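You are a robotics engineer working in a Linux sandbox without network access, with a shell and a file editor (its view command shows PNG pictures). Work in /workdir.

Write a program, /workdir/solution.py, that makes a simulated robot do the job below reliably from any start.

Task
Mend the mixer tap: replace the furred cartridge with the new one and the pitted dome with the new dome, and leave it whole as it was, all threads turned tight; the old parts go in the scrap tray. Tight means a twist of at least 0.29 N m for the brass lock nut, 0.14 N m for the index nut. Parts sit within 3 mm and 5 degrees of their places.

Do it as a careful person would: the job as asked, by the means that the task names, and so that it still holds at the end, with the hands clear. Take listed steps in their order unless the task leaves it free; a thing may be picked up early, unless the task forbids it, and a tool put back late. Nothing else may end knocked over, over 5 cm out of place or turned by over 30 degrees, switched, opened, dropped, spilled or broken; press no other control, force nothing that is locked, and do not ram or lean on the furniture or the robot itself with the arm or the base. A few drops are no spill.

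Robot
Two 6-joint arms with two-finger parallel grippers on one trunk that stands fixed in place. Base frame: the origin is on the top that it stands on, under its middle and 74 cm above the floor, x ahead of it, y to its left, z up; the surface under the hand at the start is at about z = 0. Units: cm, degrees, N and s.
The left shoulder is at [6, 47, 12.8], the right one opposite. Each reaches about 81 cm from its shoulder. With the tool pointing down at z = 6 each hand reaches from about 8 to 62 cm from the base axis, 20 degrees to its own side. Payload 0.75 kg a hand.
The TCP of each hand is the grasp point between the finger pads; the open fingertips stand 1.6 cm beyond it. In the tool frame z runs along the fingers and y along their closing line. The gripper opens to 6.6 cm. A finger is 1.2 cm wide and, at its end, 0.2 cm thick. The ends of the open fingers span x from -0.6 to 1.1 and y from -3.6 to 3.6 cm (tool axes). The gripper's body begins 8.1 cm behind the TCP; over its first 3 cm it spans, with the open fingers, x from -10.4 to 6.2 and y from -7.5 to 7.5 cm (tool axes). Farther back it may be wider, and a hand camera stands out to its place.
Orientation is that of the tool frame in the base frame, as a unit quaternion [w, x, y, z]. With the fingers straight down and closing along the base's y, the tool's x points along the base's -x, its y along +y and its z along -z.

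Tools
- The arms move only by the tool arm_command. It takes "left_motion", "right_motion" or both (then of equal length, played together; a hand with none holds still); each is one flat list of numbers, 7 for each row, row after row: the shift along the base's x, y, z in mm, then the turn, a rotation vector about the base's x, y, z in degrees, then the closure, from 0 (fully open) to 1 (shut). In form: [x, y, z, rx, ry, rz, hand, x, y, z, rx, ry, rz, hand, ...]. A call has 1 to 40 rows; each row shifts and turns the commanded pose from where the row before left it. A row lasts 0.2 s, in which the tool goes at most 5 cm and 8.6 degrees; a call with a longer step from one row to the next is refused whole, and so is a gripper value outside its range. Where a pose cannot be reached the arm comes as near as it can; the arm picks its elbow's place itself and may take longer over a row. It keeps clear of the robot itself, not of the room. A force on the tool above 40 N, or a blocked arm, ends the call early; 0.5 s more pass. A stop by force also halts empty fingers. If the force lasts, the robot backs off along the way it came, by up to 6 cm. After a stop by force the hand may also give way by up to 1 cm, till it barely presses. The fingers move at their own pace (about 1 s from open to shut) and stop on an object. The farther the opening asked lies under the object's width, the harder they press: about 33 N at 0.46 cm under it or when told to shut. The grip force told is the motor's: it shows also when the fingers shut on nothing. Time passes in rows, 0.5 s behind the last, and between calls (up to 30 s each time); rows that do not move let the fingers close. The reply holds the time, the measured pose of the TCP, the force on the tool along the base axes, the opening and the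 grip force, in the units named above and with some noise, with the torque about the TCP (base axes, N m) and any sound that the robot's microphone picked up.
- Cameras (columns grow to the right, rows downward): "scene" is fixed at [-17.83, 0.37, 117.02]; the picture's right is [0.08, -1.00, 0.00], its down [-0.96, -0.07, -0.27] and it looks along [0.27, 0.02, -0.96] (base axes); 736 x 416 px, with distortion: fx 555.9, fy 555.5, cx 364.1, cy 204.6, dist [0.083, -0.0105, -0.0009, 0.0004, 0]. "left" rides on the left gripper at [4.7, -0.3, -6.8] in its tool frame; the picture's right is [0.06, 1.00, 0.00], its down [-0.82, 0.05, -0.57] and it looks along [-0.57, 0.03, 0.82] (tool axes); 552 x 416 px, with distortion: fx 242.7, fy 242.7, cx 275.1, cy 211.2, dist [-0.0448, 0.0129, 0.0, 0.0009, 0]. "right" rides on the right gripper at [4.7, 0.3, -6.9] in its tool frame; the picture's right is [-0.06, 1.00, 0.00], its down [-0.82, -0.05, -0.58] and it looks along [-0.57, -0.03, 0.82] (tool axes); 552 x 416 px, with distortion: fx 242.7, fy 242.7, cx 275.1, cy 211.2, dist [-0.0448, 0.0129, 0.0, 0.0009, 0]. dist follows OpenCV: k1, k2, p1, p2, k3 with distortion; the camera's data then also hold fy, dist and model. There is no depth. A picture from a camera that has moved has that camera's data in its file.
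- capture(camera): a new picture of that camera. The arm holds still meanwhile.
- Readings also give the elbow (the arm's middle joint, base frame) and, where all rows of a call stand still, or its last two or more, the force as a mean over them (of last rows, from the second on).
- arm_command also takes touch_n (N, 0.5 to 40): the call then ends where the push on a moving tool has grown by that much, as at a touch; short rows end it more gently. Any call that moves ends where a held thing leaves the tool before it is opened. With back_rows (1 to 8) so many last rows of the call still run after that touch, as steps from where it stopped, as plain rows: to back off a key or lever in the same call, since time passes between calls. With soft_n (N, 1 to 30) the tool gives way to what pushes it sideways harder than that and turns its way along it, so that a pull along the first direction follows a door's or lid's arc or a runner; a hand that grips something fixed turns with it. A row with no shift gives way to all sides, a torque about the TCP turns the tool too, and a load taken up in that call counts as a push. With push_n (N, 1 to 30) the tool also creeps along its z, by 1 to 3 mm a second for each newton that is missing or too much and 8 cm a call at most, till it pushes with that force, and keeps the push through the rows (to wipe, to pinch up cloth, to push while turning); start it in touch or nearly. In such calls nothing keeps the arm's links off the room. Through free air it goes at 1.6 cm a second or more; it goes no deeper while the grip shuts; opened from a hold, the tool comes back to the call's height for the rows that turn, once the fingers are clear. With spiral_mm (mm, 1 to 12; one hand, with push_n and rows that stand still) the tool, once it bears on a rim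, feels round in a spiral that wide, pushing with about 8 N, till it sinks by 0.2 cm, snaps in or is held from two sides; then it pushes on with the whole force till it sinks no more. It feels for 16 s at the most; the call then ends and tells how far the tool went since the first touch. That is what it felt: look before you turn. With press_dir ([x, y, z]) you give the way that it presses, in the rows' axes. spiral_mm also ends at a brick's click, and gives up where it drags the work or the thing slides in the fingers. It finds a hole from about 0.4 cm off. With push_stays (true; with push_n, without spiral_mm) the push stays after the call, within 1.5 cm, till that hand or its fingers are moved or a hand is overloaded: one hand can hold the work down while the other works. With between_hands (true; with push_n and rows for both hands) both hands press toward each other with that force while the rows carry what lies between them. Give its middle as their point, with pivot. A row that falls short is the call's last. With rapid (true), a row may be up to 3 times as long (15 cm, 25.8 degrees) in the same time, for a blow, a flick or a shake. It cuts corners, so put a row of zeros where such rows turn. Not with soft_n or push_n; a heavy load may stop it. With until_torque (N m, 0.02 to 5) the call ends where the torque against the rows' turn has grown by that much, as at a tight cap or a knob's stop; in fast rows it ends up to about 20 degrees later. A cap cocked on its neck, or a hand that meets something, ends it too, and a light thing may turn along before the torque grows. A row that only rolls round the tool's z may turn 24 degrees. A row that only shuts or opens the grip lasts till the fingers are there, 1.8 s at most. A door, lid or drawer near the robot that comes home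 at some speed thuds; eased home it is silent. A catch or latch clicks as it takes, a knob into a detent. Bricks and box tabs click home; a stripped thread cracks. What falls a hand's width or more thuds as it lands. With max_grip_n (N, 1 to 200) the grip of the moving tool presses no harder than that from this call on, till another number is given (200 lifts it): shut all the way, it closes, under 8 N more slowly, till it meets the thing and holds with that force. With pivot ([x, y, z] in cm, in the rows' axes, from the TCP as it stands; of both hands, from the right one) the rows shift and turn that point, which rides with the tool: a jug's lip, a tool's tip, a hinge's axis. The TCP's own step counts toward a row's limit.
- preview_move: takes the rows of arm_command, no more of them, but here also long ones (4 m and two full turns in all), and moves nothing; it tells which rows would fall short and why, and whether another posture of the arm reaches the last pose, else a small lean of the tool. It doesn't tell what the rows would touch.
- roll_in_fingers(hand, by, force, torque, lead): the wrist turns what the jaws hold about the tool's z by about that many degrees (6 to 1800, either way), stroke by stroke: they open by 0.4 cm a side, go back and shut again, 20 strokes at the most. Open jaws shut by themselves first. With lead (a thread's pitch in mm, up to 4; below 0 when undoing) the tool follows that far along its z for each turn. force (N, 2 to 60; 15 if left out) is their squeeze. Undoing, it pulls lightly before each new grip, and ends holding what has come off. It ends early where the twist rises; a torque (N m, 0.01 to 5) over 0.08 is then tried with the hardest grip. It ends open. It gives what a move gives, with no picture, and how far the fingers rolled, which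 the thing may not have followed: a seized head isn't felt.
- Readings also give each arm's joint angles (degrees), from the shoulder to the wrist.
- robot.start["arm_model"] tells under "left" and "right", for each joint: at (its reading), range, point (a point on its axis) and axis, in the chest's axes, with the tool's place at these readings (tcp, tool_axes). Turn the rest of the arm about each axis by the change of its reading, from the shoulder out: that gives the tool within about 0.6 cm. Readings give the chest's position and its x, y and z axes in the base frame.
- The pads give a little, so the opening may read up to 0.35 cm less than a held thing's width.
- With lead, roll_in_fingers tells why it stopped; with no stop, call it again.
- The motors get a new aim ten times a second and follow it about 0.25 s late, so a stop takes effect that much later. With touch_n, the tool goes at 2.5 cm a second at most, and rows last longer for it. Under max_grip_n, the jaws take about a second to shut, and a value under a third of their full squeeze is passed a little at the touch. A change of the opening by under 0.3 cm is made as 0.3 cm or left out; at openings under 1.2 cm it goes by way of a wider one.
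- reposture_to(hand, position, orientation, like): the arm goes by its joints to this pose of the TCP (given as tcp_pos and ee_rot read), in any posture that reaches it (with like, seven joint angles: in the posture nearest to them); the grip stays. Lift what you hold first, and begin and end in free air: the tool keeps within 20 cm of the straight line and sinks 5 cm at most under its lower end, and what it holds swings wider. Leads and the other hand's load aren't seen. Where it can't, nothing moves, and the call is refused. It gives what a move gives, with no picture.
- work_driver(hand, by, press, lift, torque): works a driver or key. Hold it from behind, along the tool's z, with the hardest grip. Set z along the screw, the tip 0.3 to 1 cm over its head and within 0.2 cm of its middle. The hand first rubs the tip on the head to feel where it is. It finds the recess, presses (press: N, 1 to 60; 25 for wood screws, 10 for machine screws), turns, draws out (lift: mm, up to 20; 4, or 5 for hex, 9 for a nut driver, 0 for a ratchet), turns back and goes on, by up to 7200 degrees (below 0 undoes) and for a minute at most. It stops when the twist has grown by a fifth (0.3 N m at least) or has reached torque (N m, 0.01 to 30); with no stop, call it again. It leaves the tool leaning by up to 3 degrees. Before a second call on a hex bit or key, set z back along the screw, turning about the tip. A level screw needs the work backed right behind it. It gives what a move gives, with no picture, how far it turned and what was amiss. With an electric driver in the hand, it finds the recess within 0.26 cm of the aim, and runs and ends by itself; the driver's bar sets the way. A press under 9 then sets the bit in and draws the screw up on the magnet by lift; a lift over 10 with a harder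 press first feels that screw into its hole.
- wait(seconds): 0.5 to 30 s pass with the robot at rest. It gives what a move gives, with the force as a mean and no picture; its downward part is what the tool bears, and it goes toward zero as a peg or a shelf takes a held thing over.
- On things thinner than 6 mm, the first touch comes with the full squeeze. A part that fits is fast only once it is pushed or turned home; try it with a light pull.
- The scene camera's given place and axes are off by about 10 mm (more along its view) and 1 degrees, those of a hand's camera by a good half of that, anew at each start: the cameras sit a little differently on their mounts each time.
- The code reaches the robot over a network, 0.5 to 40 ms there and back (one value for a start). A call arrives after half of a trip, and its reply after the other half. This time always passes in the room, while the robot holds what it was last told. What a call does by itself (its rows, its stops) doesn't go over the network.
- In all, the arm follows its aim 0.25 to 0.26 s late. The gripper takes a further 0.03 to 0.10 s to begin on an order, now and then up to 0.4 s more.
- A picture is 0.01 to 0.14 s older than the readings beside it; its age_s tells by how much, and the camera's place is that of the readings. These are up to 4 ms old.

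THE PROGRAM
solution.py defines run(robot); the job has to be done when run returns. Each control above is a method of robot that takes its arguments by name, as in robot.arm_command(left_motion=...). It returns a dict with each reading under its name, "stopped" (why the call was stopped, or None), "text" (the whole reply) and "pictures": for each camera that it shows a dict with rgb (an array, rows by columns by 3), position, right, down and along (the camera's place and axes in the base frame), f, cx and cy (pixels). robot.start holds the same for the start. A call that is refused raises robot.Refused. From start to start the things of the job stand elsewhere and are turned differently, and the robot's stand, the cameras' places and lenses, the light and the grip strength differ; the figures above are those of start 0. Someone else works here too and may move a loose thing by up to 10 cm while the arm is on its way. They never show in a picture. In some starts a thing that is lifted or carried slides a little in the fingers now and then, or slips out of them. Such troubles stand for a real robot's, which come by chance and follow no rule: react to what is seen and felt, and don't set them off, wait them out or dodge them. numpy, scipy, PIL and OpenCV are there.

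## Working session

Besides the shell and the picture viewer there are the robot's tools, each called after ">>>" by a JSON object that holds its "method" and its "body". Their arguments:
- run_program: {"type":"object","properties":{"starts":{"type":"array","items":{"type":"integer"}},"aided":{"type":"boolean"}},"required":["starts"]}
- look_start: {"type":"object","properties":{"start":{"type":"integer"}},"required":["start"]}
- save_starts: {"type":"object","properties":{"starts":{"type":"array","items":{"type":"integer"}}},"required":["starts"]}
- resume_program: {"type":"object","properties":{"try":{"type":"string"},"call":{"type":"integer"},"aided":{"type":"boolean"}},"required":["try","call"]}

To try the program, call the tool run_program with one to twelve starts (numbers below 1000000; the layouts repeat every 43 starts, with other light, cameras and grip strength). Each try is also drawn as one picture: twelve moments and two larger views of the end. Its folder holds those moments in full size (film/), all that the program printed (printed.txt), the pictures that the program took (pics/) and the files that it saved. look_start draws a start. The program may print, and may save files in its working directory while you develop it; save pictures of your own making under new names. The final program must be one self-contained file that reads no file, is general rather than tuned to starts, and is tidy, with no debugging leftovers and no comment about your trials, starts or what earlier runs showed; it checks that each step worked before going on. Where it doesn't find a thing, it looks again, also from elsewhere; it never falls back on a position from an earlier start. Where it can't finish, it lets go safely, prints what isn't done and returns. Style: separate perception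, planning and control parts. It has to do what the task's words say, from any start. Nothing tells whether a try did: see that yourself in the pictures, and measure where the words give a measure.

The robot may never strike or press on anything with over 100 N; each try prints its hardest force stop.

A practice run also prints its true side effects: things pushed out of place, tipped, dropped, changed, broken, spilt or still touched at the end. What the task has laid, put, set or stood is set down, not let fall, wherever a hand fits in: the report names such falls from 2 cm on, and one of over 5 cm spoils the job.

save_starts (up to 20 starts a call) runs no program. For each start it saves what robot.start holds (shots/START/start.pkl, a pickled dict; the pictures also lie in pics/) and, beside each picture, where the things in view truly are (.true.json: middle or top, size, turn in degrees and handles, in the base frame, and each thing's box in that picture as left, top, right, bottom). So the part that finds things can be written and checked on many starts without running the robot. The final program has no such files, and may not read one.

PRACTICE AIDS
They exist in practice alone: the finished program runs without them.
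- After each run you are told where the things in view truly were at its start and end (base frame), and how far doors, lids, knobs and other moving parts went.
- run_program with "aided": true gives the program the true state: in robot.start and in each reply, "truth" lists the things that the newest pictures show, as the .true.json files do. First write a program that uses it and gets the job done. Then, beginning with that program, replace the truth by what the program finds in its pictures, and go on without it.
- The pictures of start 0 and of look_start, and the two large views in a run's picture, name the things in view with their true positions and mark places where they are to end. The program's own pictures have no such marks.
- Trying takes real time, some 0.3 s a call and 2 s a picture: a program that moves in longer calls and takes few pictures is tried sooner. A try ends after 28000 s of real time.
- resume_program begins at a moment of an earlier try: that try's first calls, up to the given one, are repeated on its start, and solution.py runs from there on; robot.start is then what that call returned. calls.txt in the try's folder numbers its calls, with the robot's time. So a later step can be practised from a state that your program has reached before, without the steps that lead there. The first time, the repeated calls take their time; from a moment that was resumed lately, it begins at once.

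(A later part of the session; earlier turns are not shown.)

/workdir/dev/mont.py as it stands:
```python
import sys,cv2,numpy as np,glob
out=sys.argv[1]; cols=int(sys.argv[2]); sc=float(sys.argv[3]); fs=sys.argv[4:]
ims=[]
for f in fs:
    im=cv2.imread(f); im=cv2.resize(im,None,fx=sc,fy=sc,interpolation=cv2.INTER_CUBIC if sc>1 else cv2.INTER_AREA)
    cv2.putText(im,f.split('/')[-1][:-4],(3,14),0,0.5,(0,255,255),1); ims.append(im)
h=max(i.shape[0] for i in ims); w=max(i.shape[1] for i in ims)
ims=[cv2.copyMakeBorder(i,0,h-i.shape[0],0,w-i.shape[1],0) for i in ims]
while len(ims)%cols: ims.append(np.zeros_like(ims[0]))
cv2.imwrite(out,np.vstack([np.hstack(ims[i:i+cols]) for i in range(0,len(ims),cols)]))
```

```bash
cd /workdir; dev/L | grep -v settle; python3 dev/mont.py view/b.png 4 0.85 $(ls $(ls -d runs/* | tail -1)/pics/*_right.png | tail -20 | sed -n '1p;3p;5,10p')
```

```text
/workdir/runs/013_start0
   TEXT ['taken']
   TEXT ['stops so far: 1, the hardest at 45 N']
   TEXT ['stops so far: 1, the hardest at 45 N']
206 up t 215.1 p [20.24 -5.04 25.48] z [ 0.    0.02 -1.  ] yaw 73.4 F [-3.6, -8.3, -6.1] T [0.04, -0.11, -0.02] w 5.36 18.4
       pitted dome [19.0, -4.9, 23.7] [5.5, 5.5, 4.4] yaw -150.0 tilt 1 [21.4, 25.9]
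   TEXT ['stops so far: 1, the hardest at 45 N']
   TEXT ['stops so far: 1, the hardest at 45 N']
   TEXT ['stops so far: 1, the hardest at 45 N']
   TEXT ['stops so far: 1, the hardest at 45 N']
211 low t 221.2 p [ 29.64 -38.44   5.02] z [ 0.02  0.   -1.  ] yaw 26.6 F [1.7, 1.1, 1.0] T [0.01, 0.1, 0.05] w 5.36 18.4
       pitted dome [28.9, -37.9, 3.3] [5.5, 5.5, 4.4] yaw 163.0 tilt 1 [1.0, 5.6]
   TEXT ['stops so far: 1, the hardest at 45 N']
213 down t 221.9 p [ 29.61 -38.5    4.27] z [ 0.02  0.01 -1.  ] yaw 26.2 F [-2.7, -0.1, 17.3] T [-0.12, 0.25, 0.15] w 5.36 18.5
       pitted dome [28.9, -37.9, 2.6] [5.5, 5.5, 4.4] yaw 163.0 tilt 0 [0.4, 4.8]
   TEXT ['stops so far: 1, the hardest at 45 N']
   TEXT ['stops so far: 1, the hardest at 45 N']
216 let go t 224.7 p [ 28.76 -37.51   9.47] z [ 0.02  0.02 -1.  ] yaw 28.6 F [0.0, -0.6, -4.0] T [0.01, -0.08, -0.04] w 6.59 0.1
       pitted dome [28.9, -37.9, 2.6] [5.5, 5.5, 4.4] yaw 163.0 tilt 0 [0.4, 4.8]
   TEXT ['stops so far: 1, the hardest at 45 N']
   TEXT ['stops so far: 1, the hardest at 45 N']
   TEXT ['stops so far: 1, the hardest at 45 N']
   TEXT ['stops so far: 1, the hardest at 45 N']
221 over nut t 230.9 p [20.09 -5.3  24.15] z [-0.   -0.01 -1.  ] yaw 73.7 F [2.4, 6.1, 2.1] T [0.08, -0.07, 0.07] w 6.59 0.0
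       brass lock nut [19.0, -5.0, 14.6] [4.8, 4.8, 3.3] yaw -150.0 tilt 0 [13.0, 16.3]
   TEXT ['stops so far: 1, the hardest at 45 N']
   TEXT ['stops so far: 1, the hardest at 45 N']
224 side t 233.6 p [ 17.79 -13.86  16.42] z [ 0.17  0.48 -0.86] yaw 71.6 F [2.3, 4.7, 1.1] T [-0.04, 0.01, 0.08] w 6.59 0.0
       brass lock nut [19.0, -5.0, 14.6] [4.8, 4.8, 3.3] yaw -150.0 tilt 0 [13.0, 16.3]
   TEXT ['stops so far: 1, the hardest at 45 N']
   TEXT ['stops so far: 1, the hardest at 45 N']
   TEXT ['stops so far: 1, the hardest at 45 N']
   TEXT ['stops so far: 1, the hardest at 45 N']
   TEXT ['stops so far: 1, the hardest at 45 N']
   TEXT ['stops so far: 1, the hardest at 45 N']
   TEXT ['stops so far: 1, the hardest at 45 N']
   TEXT ['stops so far: 1, the hardest at 45 N']
   TEXT ['stops so far: 1, the hardest at 45 N']
   TEXT ['stops so far: 1, the hardest at 45 N']
236 at nut t 247.1 p [19.24 -5.58 15.84] z [-0.05 -0.06 -1.  ] yaw -46.2 F [3.9, 8.6, 1.0] T [-0.08, 0.05, -0.08] w 6.59 0.1
       brass lock nut [19.0, -5.0, 14.6] [4.8, 4.8, 3.3] yaw -150.0 tilt 0 [13.0, 16.3]
   TEXT ['stops so far: 1, the hardest at 45 N']
238 gripped t 248.7 p [19.77 -5.19 15.78] z [-0.04 -0.03 -1.  ] yaw -46.3 F [5.6, 12.4, 0.1] T [0.24, -0.14, -0.03] w 4.68 32.7
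       brass lock nut [19.0, -5.0, 14.6] [4.8, 4.8, 3.3] yaw -150.0 tilt 0 [13.0, 16.3]
SAVED 239
   TEXT ['stops so far: 1, the hardest at 45 N']
240 r t 249.4 p [19.76 -5.2  15.78] z [-0.04 -0.03 -1.  ] yaw -43.8 F [3.4, 8.7, 0.4] T [0.31, -0.2, -0.21] w 4.68 33.2
   TEXT ['stops so far: 1, the hardest at 45 N']
241 r t 250.3 p [19.74 -5.22 15.79] z [-0.04 -0.04 -1.  ] yaw -40.6 F [3.4, 10.5, 0.2] T [0.71, -0.41, -0.18] w 4.68 32.3
       brass lock nut [19.0, -5.0, 14.7] [4.8, 4.8, 3.3] yaw -144.0 tilt 0 [13.0, 16.3]
   TEXT ['stops so far: 1, the hardest at 45 N']
243 r t 251.1 p [19.73 -5.24 15.79] z [-0.04 -0.04 -1.  ] yaw -37.5 F [5.4, 10.6, -0.5] T [0.64, -0.44, -0.16] w 4.68 33.2
   TEXT ['stops so far: 1, the hardest at 45 N']
244 r t 251.8 p [19.72 -5.27 15.79] z [-0.04 -0.04 -1.  ] yaw -34.8 F [6.5, 15.2, 0.4] T [0.09, -0.01, -0.13] w 4.68 32.4
       brass lock nut [19.0, -5.0, 14.7] [4.8, 4.8, 3.3] yaw -139.0 tilt 0 [13.0, 16.3]
   TEXT ['stops so far: 1, the hardest at 45 N']
246 r t 252.5 p [19.68 -5.34 15.77] z [-0.03 -0.04 -1.  ] yaw -26.6 F [5.9, 12.8, -0.1] T [0.25, -0.1, -0.17] w 4.68 32.0
   TEXT ['stops so far: 1, the hardest at 45 N']
247 r t 253.2 p [19.65 -5.38 15.77] z [-0.02 -0.05 -1.  ] yaw -18.8 F [6.0, 13.2, 0.0] T [0.3, 0.01, -0.12] w 4.68 33.3
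       brass lock nut [19.0, -5.0, 14.7] [4.8, 4.8, 3.3] yaw -123.0 tilt 0 [13.0, 16.3]
   TEXT ['stops so far: 1, the hardest at 45 N']
249 r t 253.9 p [19.61 -5.44 15.8 ] z [-0.02 -0.05 -1.  ] yaw -10.7 F [5.1, 11.2, 0.0] T [0.25, -0.11, -0.15] w 4.68 32.7
   TEXT ['stops so far: 1, the hardest at 45 N']
250 r t 254.7 p [19.61 -5.5  15.79] z [-0.01 -0.04 -1.  ] yaw -2.8 F [5.8, 13.5, -0.4] T [-0.13, 0.05, -0.13] w 4.68 32.7
       brass lock nut [19.0, -5.0, 14.7] [4.8, 4.8, 3.3] yaw -107.0 tilt 0 [13.0, 16.3]
   TEXT ['stops so far: 1, the hardest at 45 N']
252 r t 257.0 p [20.48 -5.62 15.96] z [-0.05  0.07 -1.  ] yaw -167.7 F [5.6, 8.6, -3.6] T [-0.53, -0.51, -0.2] w 4.72 33.5
       brass lock nut [19.0, -5.0, 14.7] [4.8, 4.8, 3.3] yaw 88.0 tilt 0 [13.1, 16.4]
   TEXT ['stops so far: 1, the hardest at 45 N']
   TEXT ['stops so far: 1, the hardest at 45 N']
   TEXT ['stops so far: 1, the hardest at 45 N']
   TEXT ['stops so far: 1, the hardest at 45 N']
   TEXT ['stops so far: 1, the hardest at 45 N']
   TEXT ['stops so far: 1, the hardest at 45 N']
   TEXT ['stops so far: 1, the hardest at 45 N']
260 rolled t 268.0 p [19.7  -5.84 17.63] z [-0.05  0.11 -0.99] yaw -166.9 F [1.5, 2.6, -4.7] T [0.23, -0.19, -0.15] w 4.75 10.9
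       brass lock nut [19.0, -5.0, 14.8] [4.8, 4.8, 3.3] yaw -110.0 tilt 0 [13.2, 16.5]
SAVED 261
   TEXT ['stops so far: 1, the hardest at 45 N']
   TEXT ['stops so far: 1, the hardest at 45 N']
   TEXT ['stops so far: 1, the hardest at 45 N']
   TEXT ['stops so far: 1, the hardest at 45 N']
   TEXT ['stops so far: 1, the hardest at 45 N']
   TEXT ['stops so far: 1, the hardest at 45 N']
   STOPPED stopped in row 6 (right hand): the held thing left the tool; the commanded pose is now the measured one
   TEXT ['stops so far: 1, the hardest at 45 N', 'stopped in row 6 (right hand): the held thing left the tool; the commanded pose is now the measured one']
268 rolled t 277.8 p [24.51 -6.55 17.61] z [ 0.11  0.05 -0.99] yaw 49.0 F [0.4, -1.4, 0.1] T [0.1, 0.05, -0.09] w 2.92 0.0
       brass lock nut [19.0, -5.0, 14.8] [4.8, 4.8, 3.3] yaw 95.0 tilt 0 [13.1, 16.4]
SAVED 269
   TEXT ['stops so far: 1, the hardest at 45 N']
   STOPPED stopped in row 9 (right hand): the force on the tool passed its limit at 49 N (the readings are from after the stop); the commanded pose is now the measured one
   TEXT ['right hand out of reach, approached as far as the arm can: row 8 (row 8: joint 6 at its end (1 is at the shoulder); short by 0.1 cm and 13.0 degrees)', 'stops so far: 2, the hardest at 49 N', 'stopped in row 9 (right hand): the force on the tool passed its limit at 49 N (the readings are from after the stop); the commanded pose is now the measured one']
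   TEXT ['stops so far: 2, the hardest at 49 N']
   TEXT ['stops so far: 2, the hardest at 49 N']
   TEXT ['stops so far: 2, the hardest at 49 N']
   TEXT ['stops so far: 2, the hardest at 49 N']
   TEXT ['stops so far: 2, the hardest at 49 N']
276 rolled t 291.0 p [20.8  -5.42 14.91] z [ 0.05 -0.02 -1.  ] yaw -169.0 F [11.1, 16.0, 5.3] T [-0.11, -0.19, -0.14] w 4.54 9.6
       brass lock nut [19.0, -5.0, 14.8] [4.8, 4.8, 3.3] yaw -57.0 tilt 0 [13.2, 16.5]
SAVED 277
   TEXT ['stops so far: 2, the hardest at 49 N']
   STOPPED stopped in row 6 (right hand): the force on the tool passed its limit at 61 N (the readings are from after the stop); the commanded pose is now the measured one
   TEXT ['stops so far: 3, the hardest at 61 N', 'stopped in row 6 (right hand): the force on the tool passed its limit at 61 N (the readings are from after the stop); the commanded pose is now the measured one']
   STOPPED stopped in row 5 (right hand): the force on the tool passed its limit at 43 N (the readings are from after the stop); the commanded pose is now the measured one
   TEXT ['stops so far: 4, the hardest at 61 N', 'stopped in row 5 (right hand): the force on the tool passed its limit at 43 N (the readings are from after the stop); the commanded pose is now the measured one']
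   STOPPED stopped in row 5 (right hand): the force on the tool passed its limit at 49 N (the readings are from after the stop); the commanded pose is now the measured one
   TEXT ['stops so far: 5, the hardest at 61 N', 'stopped in row 5 (right hand): the force on the tool passed its limit at 49 N (the readings are from after the stop); the commanded pose is now the measured one']
   TEXT ['stops so far: 5, the hardest at 61 N']
   TEXT ['stops so far: 5, the hardest at 61 N']
   STOPPED stopped in row 4 (right hand): the held thing left the tool; the commanded pose is now the measured one
   TEXT ['stops so far: 5, the hardest at 61 N', 'stopped in row 4 (right hand): the held thing left the tool; the commanded pose is now the measured one']
284 rolled t 306.5 p [21.67 -8.24 16.82] z [ 0.02 -0.01 -1.  ] yaw 19.6 F [-1.8, -3.5, 0.0] T [0.05, -0.03, 0.01] w 0.0 0.1
       brass lock nut [19.0, -5.0, 14.8] [4.8, 4.8, 3.3] yaw -33.0 tilt 0 [13.2, 16.5]
SAVED 285
   TEXT ['stops so far: 5, the hardest at 61 N']
   TEXT ['right hand out of reach, approached as far as the arm can: row 7 (row 7: joint 6 at its end (1 is at the shoulder); short by 0.1 cm and 22.0 degrees)', 'stops so far: 5, the hardest at 61 N']
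   TEXT ['stops so far: 5, the hardest at 61 N']
   TEXT ['stops so far: 5, the hardest at 61 N']
   TEXT ['stops so far: 5, the hardest at 61 N']
   TEXT ['stops so far: 5, the hardest at 61 N']
   STOPPED stopped in row 9 (right hand): the force on the tool passed its limit at 60 N (the readings are from after the stop); the commanded pose is now the measured one
   TEXT ['right hand out of reach, approached as far as the arm can: row 9 (row 9: joint 6 at its end (1 is at the shoulder); short by 0.1 cm and 16.0 degrees)', 'stops so far: 6, the hardest at 61 N', 'stopped in row 9 (right hand): the force on the tool passed its limit at 60 N (the readings are from after the stop); the commanded pose is now the measured one']
292 rolled t 321.2 p [24.1  -5.6  14.98] z [ 0.04 -0.01 -1.  ] yaw -154.9 F [2.4, 3.5, 2.1] T [-0.08, -0.02, 0.1] w 3.53 0.1
       brass lock nut [19.0, -5.0, 14.9] [4.8, 4.8, 3.3] yaw 98.0 tilt 0 [13.3, 16.6]
SAVED 293
   TEXT ['stops so far: 6, the hardest at 61 N']
   TEXT ['stops so far: 6, the hardest at 61 N']
   TEXT ['stops so far: 6, the hardest at 61 N']
   TEXT ['stops so far: 6, the hardest at 61 N']
   TEXT ['stops so far: 6, the hardest at 61 N']
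   TEXT ['stops so far: 6, the hardest at 61 N']
   STOPPED stopped in row 6 (right hand): the held thing left the tool; the commanded pose is now the measured one
   TEXT ['stops so far: 6, the hardest at 61 N', 'stopped in row 6 (right hand): the held thing left the tool; the commanded pose is now the measured one']
300 rolled t 332.7 p [23.47 -7.9  17.46] z [ 0.07 -0.01 -1.  ] yaw 70.3 F [-1.8, -3.0, -2.3] T [0.04, 0.02, 0.05] w 2.12 0.0
       brass lock nut [19.0, -5.0, 14.9] [4.8, 4.8, 3.3] yaw 83.0 tilt 0 [13.2, 16.5]
SAVED 301
```

View /workdir/view/b.png

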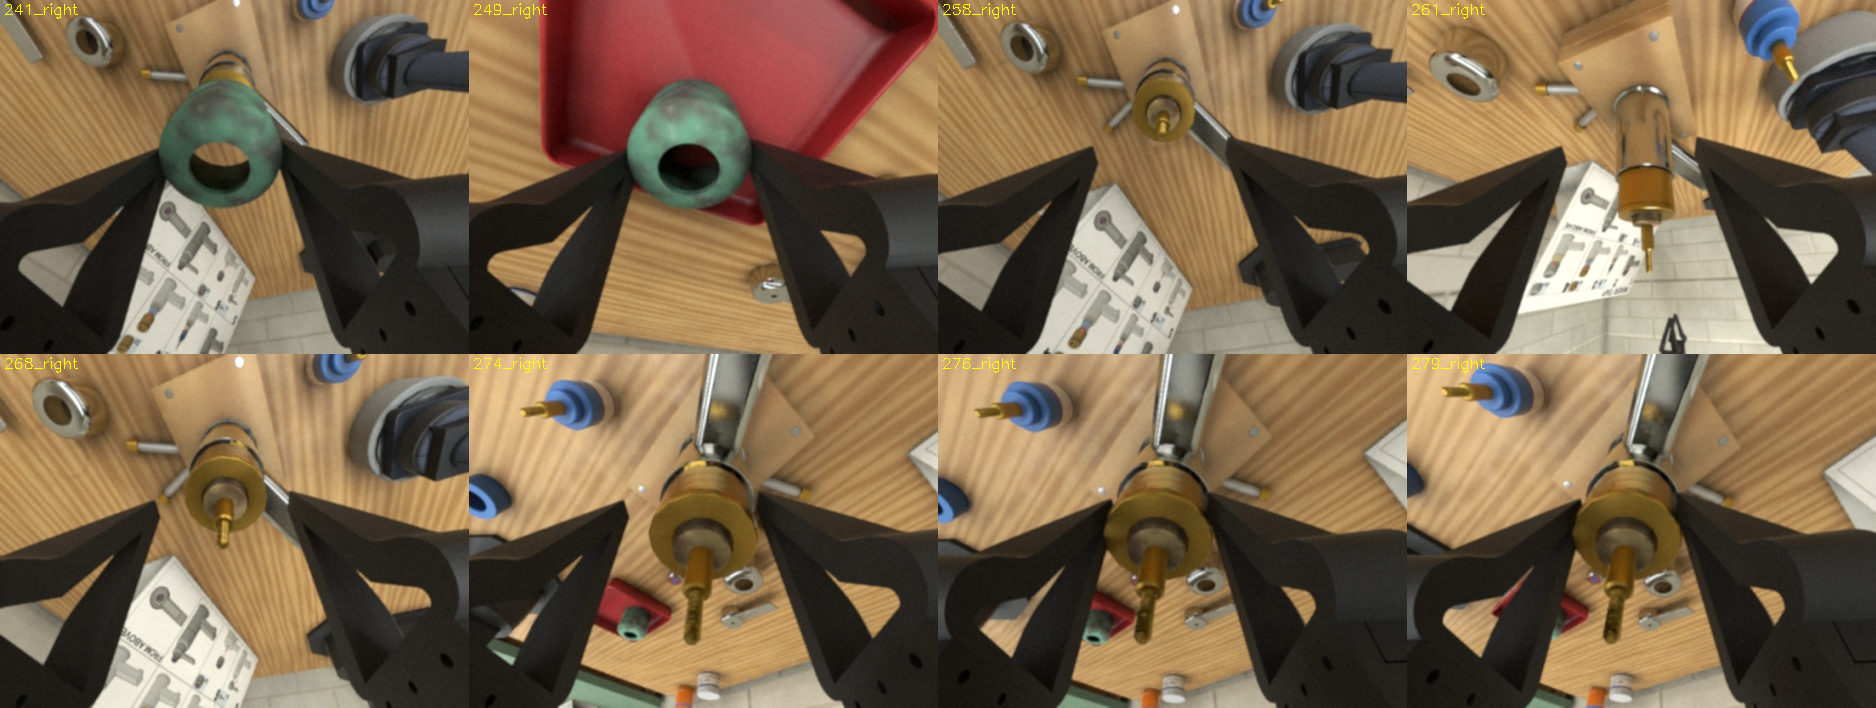

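```bash
cd /workdir; ls; ls dev runs; cat dev/p0_geometry.py; cat dev/mk.sh dev/L dev/M
```

```text
__pycache__
dev
pics
runs
shots
solution.py
start0
view
dev:
L
M
__pycache__
base.py
cam.py
fing.py
kin.py
mk.sh
mont.py
p0_geometry.py
summ.py
t1.py
t2.py
t3.py
t4.py
x_early.py
x_run.py

runs:
002_start1
005_start0
006_start0
006_start1
006_start9
007_start0
007_start3
008_start0
009_start0
010_start0
011_start0
012_start0
013_start0
"""Mend the mixer tap: new cartridge, new dome, threads tight, old parts in the scrap tray.

Lengths are in cm and angles in degrees. The file has four parts: geometry, perception,
planning and control; the job itself is at the end.
"""
import itertools
from collections import namedtuple

import cv2
import numpy as np
from scipy.ndimage import map_coordinates
from scipy.optimize import least_squares
from scipy.spatial.transform import Rotation

# ======================================================================================
# Geometry
# ======================================================================================

UP = np.array([0.0, 0.0, 1.0])
FINGERS_DOWN = np.diag([-1.0, 1.0, -1.0])
MAX_OPENING = 6.6


def turn(rotvec):
    """Rotation matrix of a rotation vector in degrees."""
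    return cv2.Rodrigues(np.radians(np.asarray(rotvec, float)))[0]


def rotvec_of(matrix):
    return Rotation.from_matrix(matrix).as_rotvec(degrees=True)


def unit(vector):
    return vector / np.linalg.norm(vector, axis=-1, keepdims=True)


def wrap(angle):
    return (angle + 180.0) % 360.0 - 180.0


def heading(vector):
    return float(np.degrees(np.arctan2(vector[1], vector[0])))


def level(angle):
    """Level unit vector with this heading."""
    return np.array([np.cos(np.radians(angle)), np.sin(np.radians(angle)), 0.0])


def at_height(point, z):
    return np.array([point[0], point[1], z], float)


def nearest_rotation(matrix):
    u, _, vt = np.linalg.svd(matrix)
    return u @ vt


class Pose(namedtuple("Pose", "p R")):
    """A frame: its origin and its axes (columns)."""

    def __matmul__(self, other):
        return Pose(self.p + self.R @ other.p, self.R @ other.R)

    def inverse(self):
        return Pose(-self.R.T @ self.p, self.R.T)

    def to_world(self, points):
        return np.asarray(points, float) @ self.R.T + self.p

    def to_local(self, points):
        return (np.asarray(points, float) - self.p) @ self.R

    def shifted(self, shift):
        return Pose(self.p + shift, self.R)


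def hand_pose(point, yaw, pitch=0.0):
    """Fingers down, the camera looking toward `yaw`; `pitch` swings the fingers that way."""
    return Pose(np.array(point, float), turn(UP * yaw) @ turn([0, -pitch, 0]) @ FINGERS_DOWN)


def yaw_of(pose):
    return heading(pose.R[:, 1]) - 90.0


class Chain:
    """Kinematics of one arm, from the robot's own description of it."""

    JOINTS = [0, 1, 3, 4, 5, 6]

    def __init__(self, start, side):
        model = start["arm_model"][side]
        chest = np.array(start["chest position"], float)
        self.zero = np.array(model["at"])[self.JOINTS]
        self.limits = np.array(model["range"])[self.JOINTS]
        self.points = np.array(model["point"])[self.JOINTS] + chest
        self.axes = unit(np.array(model["axis"])[self.JOINTS])
        self.tool = Pose(np.array(model["tcp"]) + chest, nearest_rotation(np.array(model["tool_axes"]).T))
        self.shoulder = self.points[1]

    def links(self, q):
        """The tool's pose, and a point on and the direction of each joint's axis."""
        frame, points, axes = Pose(np.zeros(3), np.eye(3)), [], []
        for point, axis, angle in zip(self.points, self.axes, q - self.zero):
            points.append(frame.to_world(point))
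            axes.append(frame.R @ axis)
            rotation = turn(axis * angle)
            frame = frame @ Pose(point - rotation @ point, rotation)
        return frame @ self.tool, np.array(points), np.array(axes)

    def forward(self, q):
        return self.links(q)[0]

    def inverse(self, goal, seed):
        """Joint angles near `seed` that put the tool at `goal`, or None."""
        q, lever = np.array(seed, float), 20.0
        for _ in range(40):
            pose, points, axes = self.links(q)
            error = np.r_[goal.p - pose.p, np.radians(rotvec_of(goal.R @ pose.R.T)) * lever]
            if np.linalg.norm(error) < 1e-3:
                return q
            jacobian = np.r_[np.cross(axes, pose.p - points).T, axes.T * lever]
            step = np.degrees(np.linalg.solve(jacobian.T @ jacobian + 0.05 * np.eye(6), jacobian.T @ error))
            q += step * min(1.0, 20.0 / np.abs(step).max())
        return None


class Lens:
    def __init__(self, picture):
        self.matrix = np.array([[picture["f"], 0, picture["cx"]],
                                [0, picture.get("fy", picture["f"]), picture["cy"]], [0, 0, 1.0]])
        self.dist = np.array(picture.get("dist", np.zeros(5)), float)
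        self.f = float(picture["f"])

    def project(self, points):
        """Pixels of points given in the camera's frame."""
        depth = np.maximum(points[..., 2], 0.3)
        x, y = points[..., 0] / depth, points[..., 1] / depth
        k1, k2, p1, p2, k3 = self.dist
        r2 = np.minimum(x * x + y * y, 3.0)
        gain = 1 + r2 * (k1 + r2 * (k2 + r2 * k3))
        u = x * gain + 2 * p1 * x * y + p2 * (r2 + 2 * x * x)
        v = y * gain + p1 * (r2 + 2 * y * y) + 2 * p2 * x * y
        return np.stack([u * self.matrix[0, 0] + self.matrix[0, 2], v * self.matrix[1, 1] + self.matrix[1, 2]], -1)

    def rays(self, pixels):
        flat = cv2.undistortPoints(np.array(pixels, float).reshape(-1, 1, 2), self.matrix, self.dist).reshape(-1, 2)
        return np.c_[flat, np.ones(len(flat))]


def given_pose(picture):
    axes = np.array([picture["right"], picture["down"], picture["along"]], float).T
    return Pose(np.array(picture["position"], float), nearest_rotation(axes))
#!/bin/bash
cd /workdir/dev; cat "$@" > ../solution.py; python3 -m py_compile ../solution.py
#!/bin/bash
d=$(ls -d /workdir/runs/* | tail -1); echo $d; cat $d/log.txt | sed 's/\(w .*\) lag .*/\1/'
#!/bin/bash
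cd /workdir; python3 dev/mont.py view/b.png ${2:-4} ${3:-0.85} $(ls $(ls -d runs/* | tail -1)/pics/*_right.png | tail -${1:-8})
```

```bash
cd /workdir; cat dev/x_early.py; cat dev/x_run.py
```

```text
# provisional perception + control for probing the mechanics
import pickle,time
np.set_printoptions(precision=2, suppress=True, linewidth=200)
LOGF=None
def log(*a):
    global LOGF
    if LOGF is None: LOGF=open('log.txt','w')
    print(*a,file=LOGF); LOGF.flush()
FINGER=np.array([[[0.886,0.198,1.54],[1.83,2.285,-3.2]],[[0.856,0.007,1.596],[-0.074,-0.007,1.565]],[[-0.097,-0.006,1.608],[-2.647,0.709,-5.373]]])
TS=[np.linspace(.03,.7,14),np.linspace(.25,.75,5),np.linspace(.02,.9,16)]
def fsamples(w):
    P=[];Q=[];S=[]
    for sg in(1,-1):
        for k,(a,b) in enumerate(FINGER):
            X=(a+(b-a)*TS[k][:,None]+[0,w/2,0])*[1,sg,1]; P.append(X); Q.append(X+(b-a)*[1,sg,1]*1e-3); S+= [sg*(1 if k==0 else -1)]*len(X)
    return np.vstack(P),np.vstack(Q),np.array(S)
def at(im,uv): return map_coordinates(im,[uv[...,1],uv[...,0]],order=1,mode='nearest')
SCREWS=np.array([[3.4,6.6,4.3],[3.4,-6.6,4.3],[-3.4,6.6,4.3],[-3.4,-6.6,4.3]])
class Cal:
    def __init__(s,start,chain,side):
        s.chain=chain; p=start['pictures'][side]; s.lens=Lens(p)
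        s.m0=readpose(start,side).inverse()@given_pose(p)
        s.x=np.zeros(15); s.sig=np.r_[1.5,1,1,3,2,3,.6,.5,.6,.4,.4,.4,3,3,3]; s.F=[]; s.O=[]; s.tap0=None
    def mount(s,x=None):
        x=s.x if x is None else x; return Pose(s.m0.p+x[6:9],s.m0.R@turn(x[9:12]))
    def tool(s,q,x=None): return s.chain.forward(q+(s.x if x is None else x)[:6])
    def cam(s,q,x=None): return s.tool(q,x)@s.mount(x)
    def tap(s,x=None):
        x=s.x if x is None else x; return Pose(s.tap0+[x[12],x[13],0],turn(UP*x[14]))
    def fgeom(s,x,w):
        P,Q,S=fsamples(w); m=s.mount(x); a=s.lens.project(m.to_local(P)); t=unit(s.lens.project(m.to_local(Q))-a)
        return a,np.c_[t[:,1],-t[:,0]]*S[:,None]
    def fingers(s,rgb,w):
        im=cv2.GaussianBlur(rgb.astype(np.float32).mean(2),(0,0),.7); lg=np.log(im+15); best=-9
        if not s.F:
            for t in itertools.product(np.arange(-1.6,1.61,.2),np.arange(-1.2,1.21,.2),np.arange(-1.8,1.81,.4)):
                x=s.x.copy(); x[6:9]=t; a,n=s.fgeom(x,w); sc=np.clip(at(lg,a+4*n)-at(lg,a-4*n),-.2,.7).mean()
                if sc>best: best,bx=sc,x
            s.x=bx
        s.F.append(None)
        for rad in (9,4,2):
            a,n=s.fgeom(s.x,w); ss=np.arange(-rad,rad+.01,.1); pts=a[:,None]+n[:,None]*ss[None,:,None]
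            gr=at(im,pts+n[:,None])-at(im,pts-n[:,None]); j=gr.argmax(1); k=np.arange(len(a))
            ok=(j>0)&(j<len(ss)-1)&(gr[k,j]>15)&(a[:,0]>5)&(a[:,0]<546)&(a[:,1]<410)
            s.F[-1]=(w,pts[k,j],n,ok); s.solve()
    def res(s,x):
        out=[x/s.sig]
        for w,o,n,ok in s.F: out.append((((s.fgeom(x,w)[0]-o)*n).sum(1))[ok]*1.0)
        for q,P,uv in s.O:
            if len(P): out.append((s.lens.project(s.cam(q,x).to_local(s.tap(x).to_world(P)))-uv).ravel()*2)
        return np.concatenate(out)
    def solve(s): s.x=least_squares(s.res,s.x,loss='soft_l1',f_scale=1.5,max_nfev=15).x
    def landmarks(s,rgb,q,rad,nut=True):
        f=rgb.astype(np.float32)+1; b=np.log(f[...,2]/f[...,0]); S=cv2.GaussianBlur(b,(0,0),1.5)-cv2.GaussianBlur(b,(0,0),4)
        P=np.r_[SCREWS,[[0,0,21.3]]]; uv=s.lens.project(s.cam(q).to_local(s.tap().to_world(P))); I=[];U=[]
        for k in range(4):
            o=peak(S,uv[k],rad)
            if o is not None:
                u,v=o; ring=np.array([f[min(415,max(0,int(v+7*np.sin(a)))),min(551,max(0,int(u+7*np.cos(a))))] for a in np.arange(0,6.28,.5)])
                if (ring[:,0]>1.3*ring[:,2]).all() and ring[:,0].min()>50: I.append(k);U.append(o)
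        o=dot(rgb,uv[4]) if nut else None
        if o is not None: I.append(4);U.append(o)
        return q,P[I],np.array(U)
def peak(s,uv,r):
    u,v=np.round(uv).astype(int); H,W=s.shape
    if not(3<u<W-3 and 3<v<H-3): return None
    x0,y0=max(u-r,1),max(v-r,1); w=s[y0:min(v+r+1,H-1),x0:min(u+r+1,W-1)]
    j,i=np.unravel_index(w.argmax(),w.shape); x,y=x0+i,y0+j
    if s[y,x]<0.12 or s[y,x]<s[y-1:y+2,x-1:x+2].max(): return None
    dx=(s[y,x-1]-s[y,x+1])/(2*(s[y,x-1]+s[y,x+1]-2*s[y,x])); dy=(s[y-1,x]-s[y+1,x])/(2*(s[y-1,x]+s[y+1,x]-2*s[y,x]))
    return np.array([x+dx,y+dy])
def dot(rgb,uv):
    f=cv2.GaussianBlur(rgb.astype(np.float32),(0,0),1)
    m=(f[...,2]>1.25*f[...,0])&(f[...,2]>50)
    n,l,st,c=cv2.connectedComponentsWithStats(m.astype(np.uint8)); best=None
    for k in range(1,n):
        if st[k,4]>60 and np.linalg.norm(c[k]-uv)<45 and st[k,4]>0.7*st[k,2]*st[k,3] and abs(st[k,2]-st[k,3])<0.3*st[k,2]: best=c[k]
    return best
def readpose(r,side):
    w,x,y,z=r[side+'_ee_rot']; return Pose(np.array(r[side+'_tcp_pos'],float),Rotation.from_quat([x,y,z,w]).as_matrix())
VERB=False; LO=np.array([-.4,-1.7,-.85,-.12,-.45,-.45]); HI=np.array([.3,-.35,.4,.12,.05,.3])
class Hand:
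    def __init__(s,robot,chain,cal,side):
        s.robot=robot; s.chain=chain; s.cal=cal; s.side=side; s.sg6=np.sign(chain.axes[5]@chain.tool.R[:,2]); s.g=0.; s.pics=[]; s.n=0; s.take(robot.start)
    def take(s,r):
        s.r=r; q=np.array(r[s.side+'_joint angles'])[Chain.JOINTS]; pose=s.chain.forward(q)
        q2=s.chain.inverse(Pose(readpose(r,s.side).p,pose.R),q); s.q=q if q2 is None or abs(q2-q).max()>1 else q2
        s.w=r[s.side+'_grip_width']
        if r['stopped']: log('   STOPPED',r['stopped'])
        extra=[l for l in r['text'].split('\n') if not l.startswith(('t:','left_','right_','chest','right joints allow','left joints allow'))]
        if extra: log('   TEXT',extra)
    @property
    def pose(s): return s.cal.tool(s.q)
    def call(s,name,**kw):
        s.n+=1; r=getattr(s.robot,name)(**kw); s.take(r); return r
    def rows(s,rows,**kw): return s.call('arm_command',**{s.side+'_motion':[float(x) for r in rows for x in r]},**kw)
    def joints(s,goal):
        q=s.q+s.cal.x[:6]; a=s.pose; dr=rotvec_of(goal.R@a.R.T); n=int(max(1,np.linalg.norm(dr)/25,np.linalg.norm(goal.p-a.p)/12))
        for i in range(1,n+1):
            q=s.chain.inverse(Pose(a.p+(goal.p-a.p)*i/n,turn(dr*i/n)@a.R),q)
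            if q is None: raise RuntimeError('unreachable %s'%goal.p)
        return q-s.cal.x[:6]
    def absolute(s,pose):
        x,y,z,w=Rotation.from_matrix(pose.R).as_quat()
        s.call('reposture_to',hand=s.side,position=[float(v) for v in pose.p],orientation=[float(v) for v in (w,x,y,z)],like=s.r[s.side+'_joint angles']); s.cmd=pose
    @property
    def qc(s): return s.chain.inverse(s.cmd,s.q)
    @property
    def lag(s): return s.qc-s.q
    def send(s,qc,step=3.,astep=7.,hold=0,**kw):
        q0=s.qc; a=s.cmd; b=s.chain.forward(qc); dp=b.p-a.p
        d6=qc[5]-q0[5]; m=s.chain.forward(np.r_[qc[:5],q0[5]]); dr=rotvec_of(m.R@a.R.T)
        pure=np.linalg.norm(dr)<1e-3 and np.linalg.norm(dp)<.1
        n=int(max(1,np.ceil(np.linalg.norm(dp)/step),np.ceil((np.linalg.norm(dr)+abs(d6))/astep)))
        Rs=[turn(dr*i/n)@a.R@turn([0,0,s.sg6*d6*i/n]) for i in range(n+1)]
        rows=[np.r_[dp*10/n,rotvec_of(Rs[i+1]@Rs[i].T),s.g] for i in range(n)]+[np.r_[np.zeros(6),s.g]]*hold
        s.cmd=Pose(b.p,Rs[-1])
        for i in range(0,len(rows),40):
            s.rows(rows[i:i+40],**kw)
            if s.r['stopped']: s.cmd=s.chain.forward(s.q); break
    def move(s,goal,learn=True,**kw):
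        qd=s.joints(goal); d=qd-s.q; lag=s.lag; q0=s.q.copy()
        for j in range(6):
            if d[j]>.06: lag[j]=max(HI[j],lag[j]) if d[j]<1.5 else HI[j]
            elif d[j]<-.06: lag[j]=min(LO[j],lag[j]) if d[j]>-1.5 else LO[j]
            else: qd[j]=s.q[j]
        s.send(qd+lag,**kw); lag=s.lag; m=s.q-q0
        if learn and not s.r['stopped']:
          for j in range(6):
            if abs(m[j])>.12 and m[j]*d[j]>0:
                E,O=(HI,LO) if m[j]>0 else (LO,HI); c=np.clip(lag[j]-E[j],-.8,.8)*(.5 if abs(m[j])<4 else .8); E[j]+=c
                if abs(m[j])>4 and j in(1,2): O[j]+=c*.7
        log('      mv d',d,'lag',s.lag) if VERB else 0
    def roll(s,deg,per=23,**kw):
        n=int(np.ceil(abs(deg)/per)); ax=s.cmd.R[:,2]; s.cmd=Pose(s.cmd.p,s.cmd.R@turn([0,0,deg]))
        s.rows([np.r_[0,0,0,ax*deg/n,s.g]]*n,**kw)
        if s.r['stopped']: s.cmd=s.chain.forward(s.q)
    def shift(s,d,step=.5,**kw):
        d=np.array(d,float); n=int(max(1,np.ceil(np.linalg.norm(d)/step))); s.cmd=s.cmd.shifted(d)
        s.rows([np.r_[d*10/n,0,0,0,s.g]]*n,**kw)
        if s.r['stopped']: s.cmd=s.chain.forward(s.q)
    def err(s,goal): return goal.p-s.pose.p, rotvec_of(goal.R@s.pose.R.T)
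    def settle(s,goal,tol=.06,ztol=.15,atol=.5,n=10,**kw):
        for i in range(n):
            s.move(goal,**kw); e,a=s.err(goal)
            if np.linalg.norm(e[:2])<tol and abs(e[2])<ztol and np.linalg.norm(a[:2])<atol: break
        log('   settle',i+1,e,a)
    def grip(s,w,force=None,hold=1):
        s.g=float(np.clip(1-w/6.6,0,1)); s.rows([np.r_[np.zeros(6),s.g]]*hold,**({} if force is None else dict(max_grip_n=force)))
    def snap(s,tag=''):
        s.n+=1; r=s.robot.capture(camera=s.side); p=r['pictures'][s.side]; s.truth=r.get('truth')
        s.pics.append(dict(tag=tag,n=s.n,pic=p,q=s.q.copy(),w=s.w,truth=r.get('truth'),read={k:v for k,v in s.r.items() if k!='pictures'})); return p['rgb']
    def rep(s,tag='',names=()):
        p=s.pose; sd=s.side
        log(s.n,tag,'t',s.r['t'],'p',p.p,'z',p.R[:,2],'yaw %.1f'%yaw_of(p),'F',s.r[sd+'_wrist_force'],'T',s.r[sd+'_wrist_torque'],'w',s.w,s.r[sd+'_gripper_force'],'lag',s.lag)
        if names:
            s.snap(tag)
            for t in s.truth or []:
                if any(k in t['name'] for k in names): log('      ',t['name'],t.get('centre'),t.get('size'),'yaw',t['yaw'],'tilt',t.get('tilt'),t.get('foot_top_z'))
    def save(s,name='state.pkl'):
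        pickle.dump(dict(chain=dict(s.chain.__dict__,tool=tuple(s.chain.tool)),cal={k:(v if k not in('chain','lens','m0') else None) for k,v in s.cal.__dict__.items()},lens=s.cal.lens.__dict__,m0=tuple(s.cal.m0),cmd=tuple(s.cmd),g=s.g,LO=LO,HI=HI,n=s.n),open('state%d.pkl'%s.n,'wb')); log('SAVED',s.n)
        pickle.dump(s.pics,open('pics.pkl','wb'))
def restore(robot,path):
    d=pickle.load(open(path,'rb')); ch=Chain.__new__(Chain); ch.__dict__=d['chain']; ch.tool=Pose(*ch.tool)
    c=Cal.__new__(Cal); c.__dict__=d['cal']; c.chain=ch; c.lens=Lens.__new__(Lens); c.lens.__dict__=d['lens']; c.m0=Pose(*d['m0'])
    h=Hand(robot,ch,c,'right'); h.g=d['g']; h.cmd=Pose(*d['cmd']); h.n=d['n']; LO[:]=d.get('LO',LO); HI[:]=d.get('HI',HI); return h
def startup(robot):
    ch=Chain(robot.start,'right'); cal=Cal(robot.start,ch,'right'); h=Hand(robot,ch,cal,'right')
    T={x['name']:x for x in robot.start['truth']}; cal.tap0=at_height(T['index nut']['centre'],0); tap=cal.tap0
    cal.fingers(robot.start['pictures']['right']['rgb'],h.w); log('mount',cal.x[6:12])
    rad=heading(tap-ch.shoulder); V=[]
    h.absolute(hand_pose(tap+level(rad)*-14+UP*31,rad)); h.rep('abs')
    for dx,z,yaw,pitch in ((-7,27,0,0),(-9,22,0,12),(-5,26,50,0),(0,25,100,0),(0,25,0,0),(0,25,-60,0),(-2,25,-110,0),(-3,26,0,0)):
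        h.move(hand_pose(tap+level(rad)*dx+UP*z,rad+yaw,pitch),hold=1); V.append((h.snap('cal'),h.q.copy()))
        if dx==-9: h.move(hand_pose(tap+level(rad)*dx+UP*27,rad+yaw,0))
    for r in (25,10,4):
        cal.O=[cal.landmarks(rgb,q,r) for rgb,q in V]; cal.solve()
    res=cal.res(cal.x)[-2*sum(len(o[1]) for o in cal.O):]/2
    log('cal',cal.x,'n',[len(o[1]) for o in cal.O],'res',np.median(abs(res)),abs(res).max())
    return h,T,rad

def H(p,z,yaw,pitch=0): return hand_pose(at_height(p,z),yaw,pitch)
def lower(h,p,z0,z1,yaw,tag='',st=.25):
    for z in np.arange(z0,z1-1e-6,-st):
        h.move(H(p,z,yaw),learn=False); log('     ',tag,'z %.2f'%z,'err',h.err(H(p,z,yaw))[0],'F',h.r['right_wrist_force'],'lag',h.lag)
def look(h,tap,rad,z=18,names=()):
    h.move(H(tap-level(rad)*9,25,rad)); h.move(H(tap-level(rad)*8,z,rad,30)); h.rep('side',names); h.move(H(tap-level(rad)*9,25,rad))
def run(robot):
    h=restore(robot,'/workdir/runs/012_start0/state204.pkl')
    tap=h.cal.tap().p; rad=73
    h.move(H(tap,21,rad),step=1); h.move(H(tap,25,rad),step=1); h.rep('up',['pitted'])
    A=np.array([29.5,-38.5,0]); h.move(H(A,24,30)); h.move(H(A,7,30)); h.settle(H(A,4.5,30),n=2); h.rep('low',['pitted'])
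    h.move(H(A,3.3,30)); h.rep('down',['pitted']); h.grip(6.6); h.move(H(A,9,30),step=1); h.rep('let go',['pitted'])
    h.move(H(A,25,30)); h.settle(H(tap,24.5,rad),n=3); h.rep('over nut',['lock'])
    look(h,tap,rad,16,['lock'])
    h.move(H(tap,24.5,rad)); h.settle(H(tap,19.5,rad),step=1,n=4); h.snap(); h.settle(H(tap,15.5,rad-120),step=1,n=4); h.rep('at nut',['lock'])
    h.grip(0,30); h.rep('gripped',['lock']); h.save()
    for i in range(8): h.roll(-3 if i<4 else -8); h.rep('r',['lock'] if i%2 else [])
    h.roll(-196); h.rep('r',['lock'])
    for k in range(6):
        h.grip(6); h.roll(240); h.settle(H(tap,15.5+.1*k,rad-120),tol=.1,n=3)
        h.grip(0,12); h.roll(-240); h.rep('rolled',['lock']); h.save()
```

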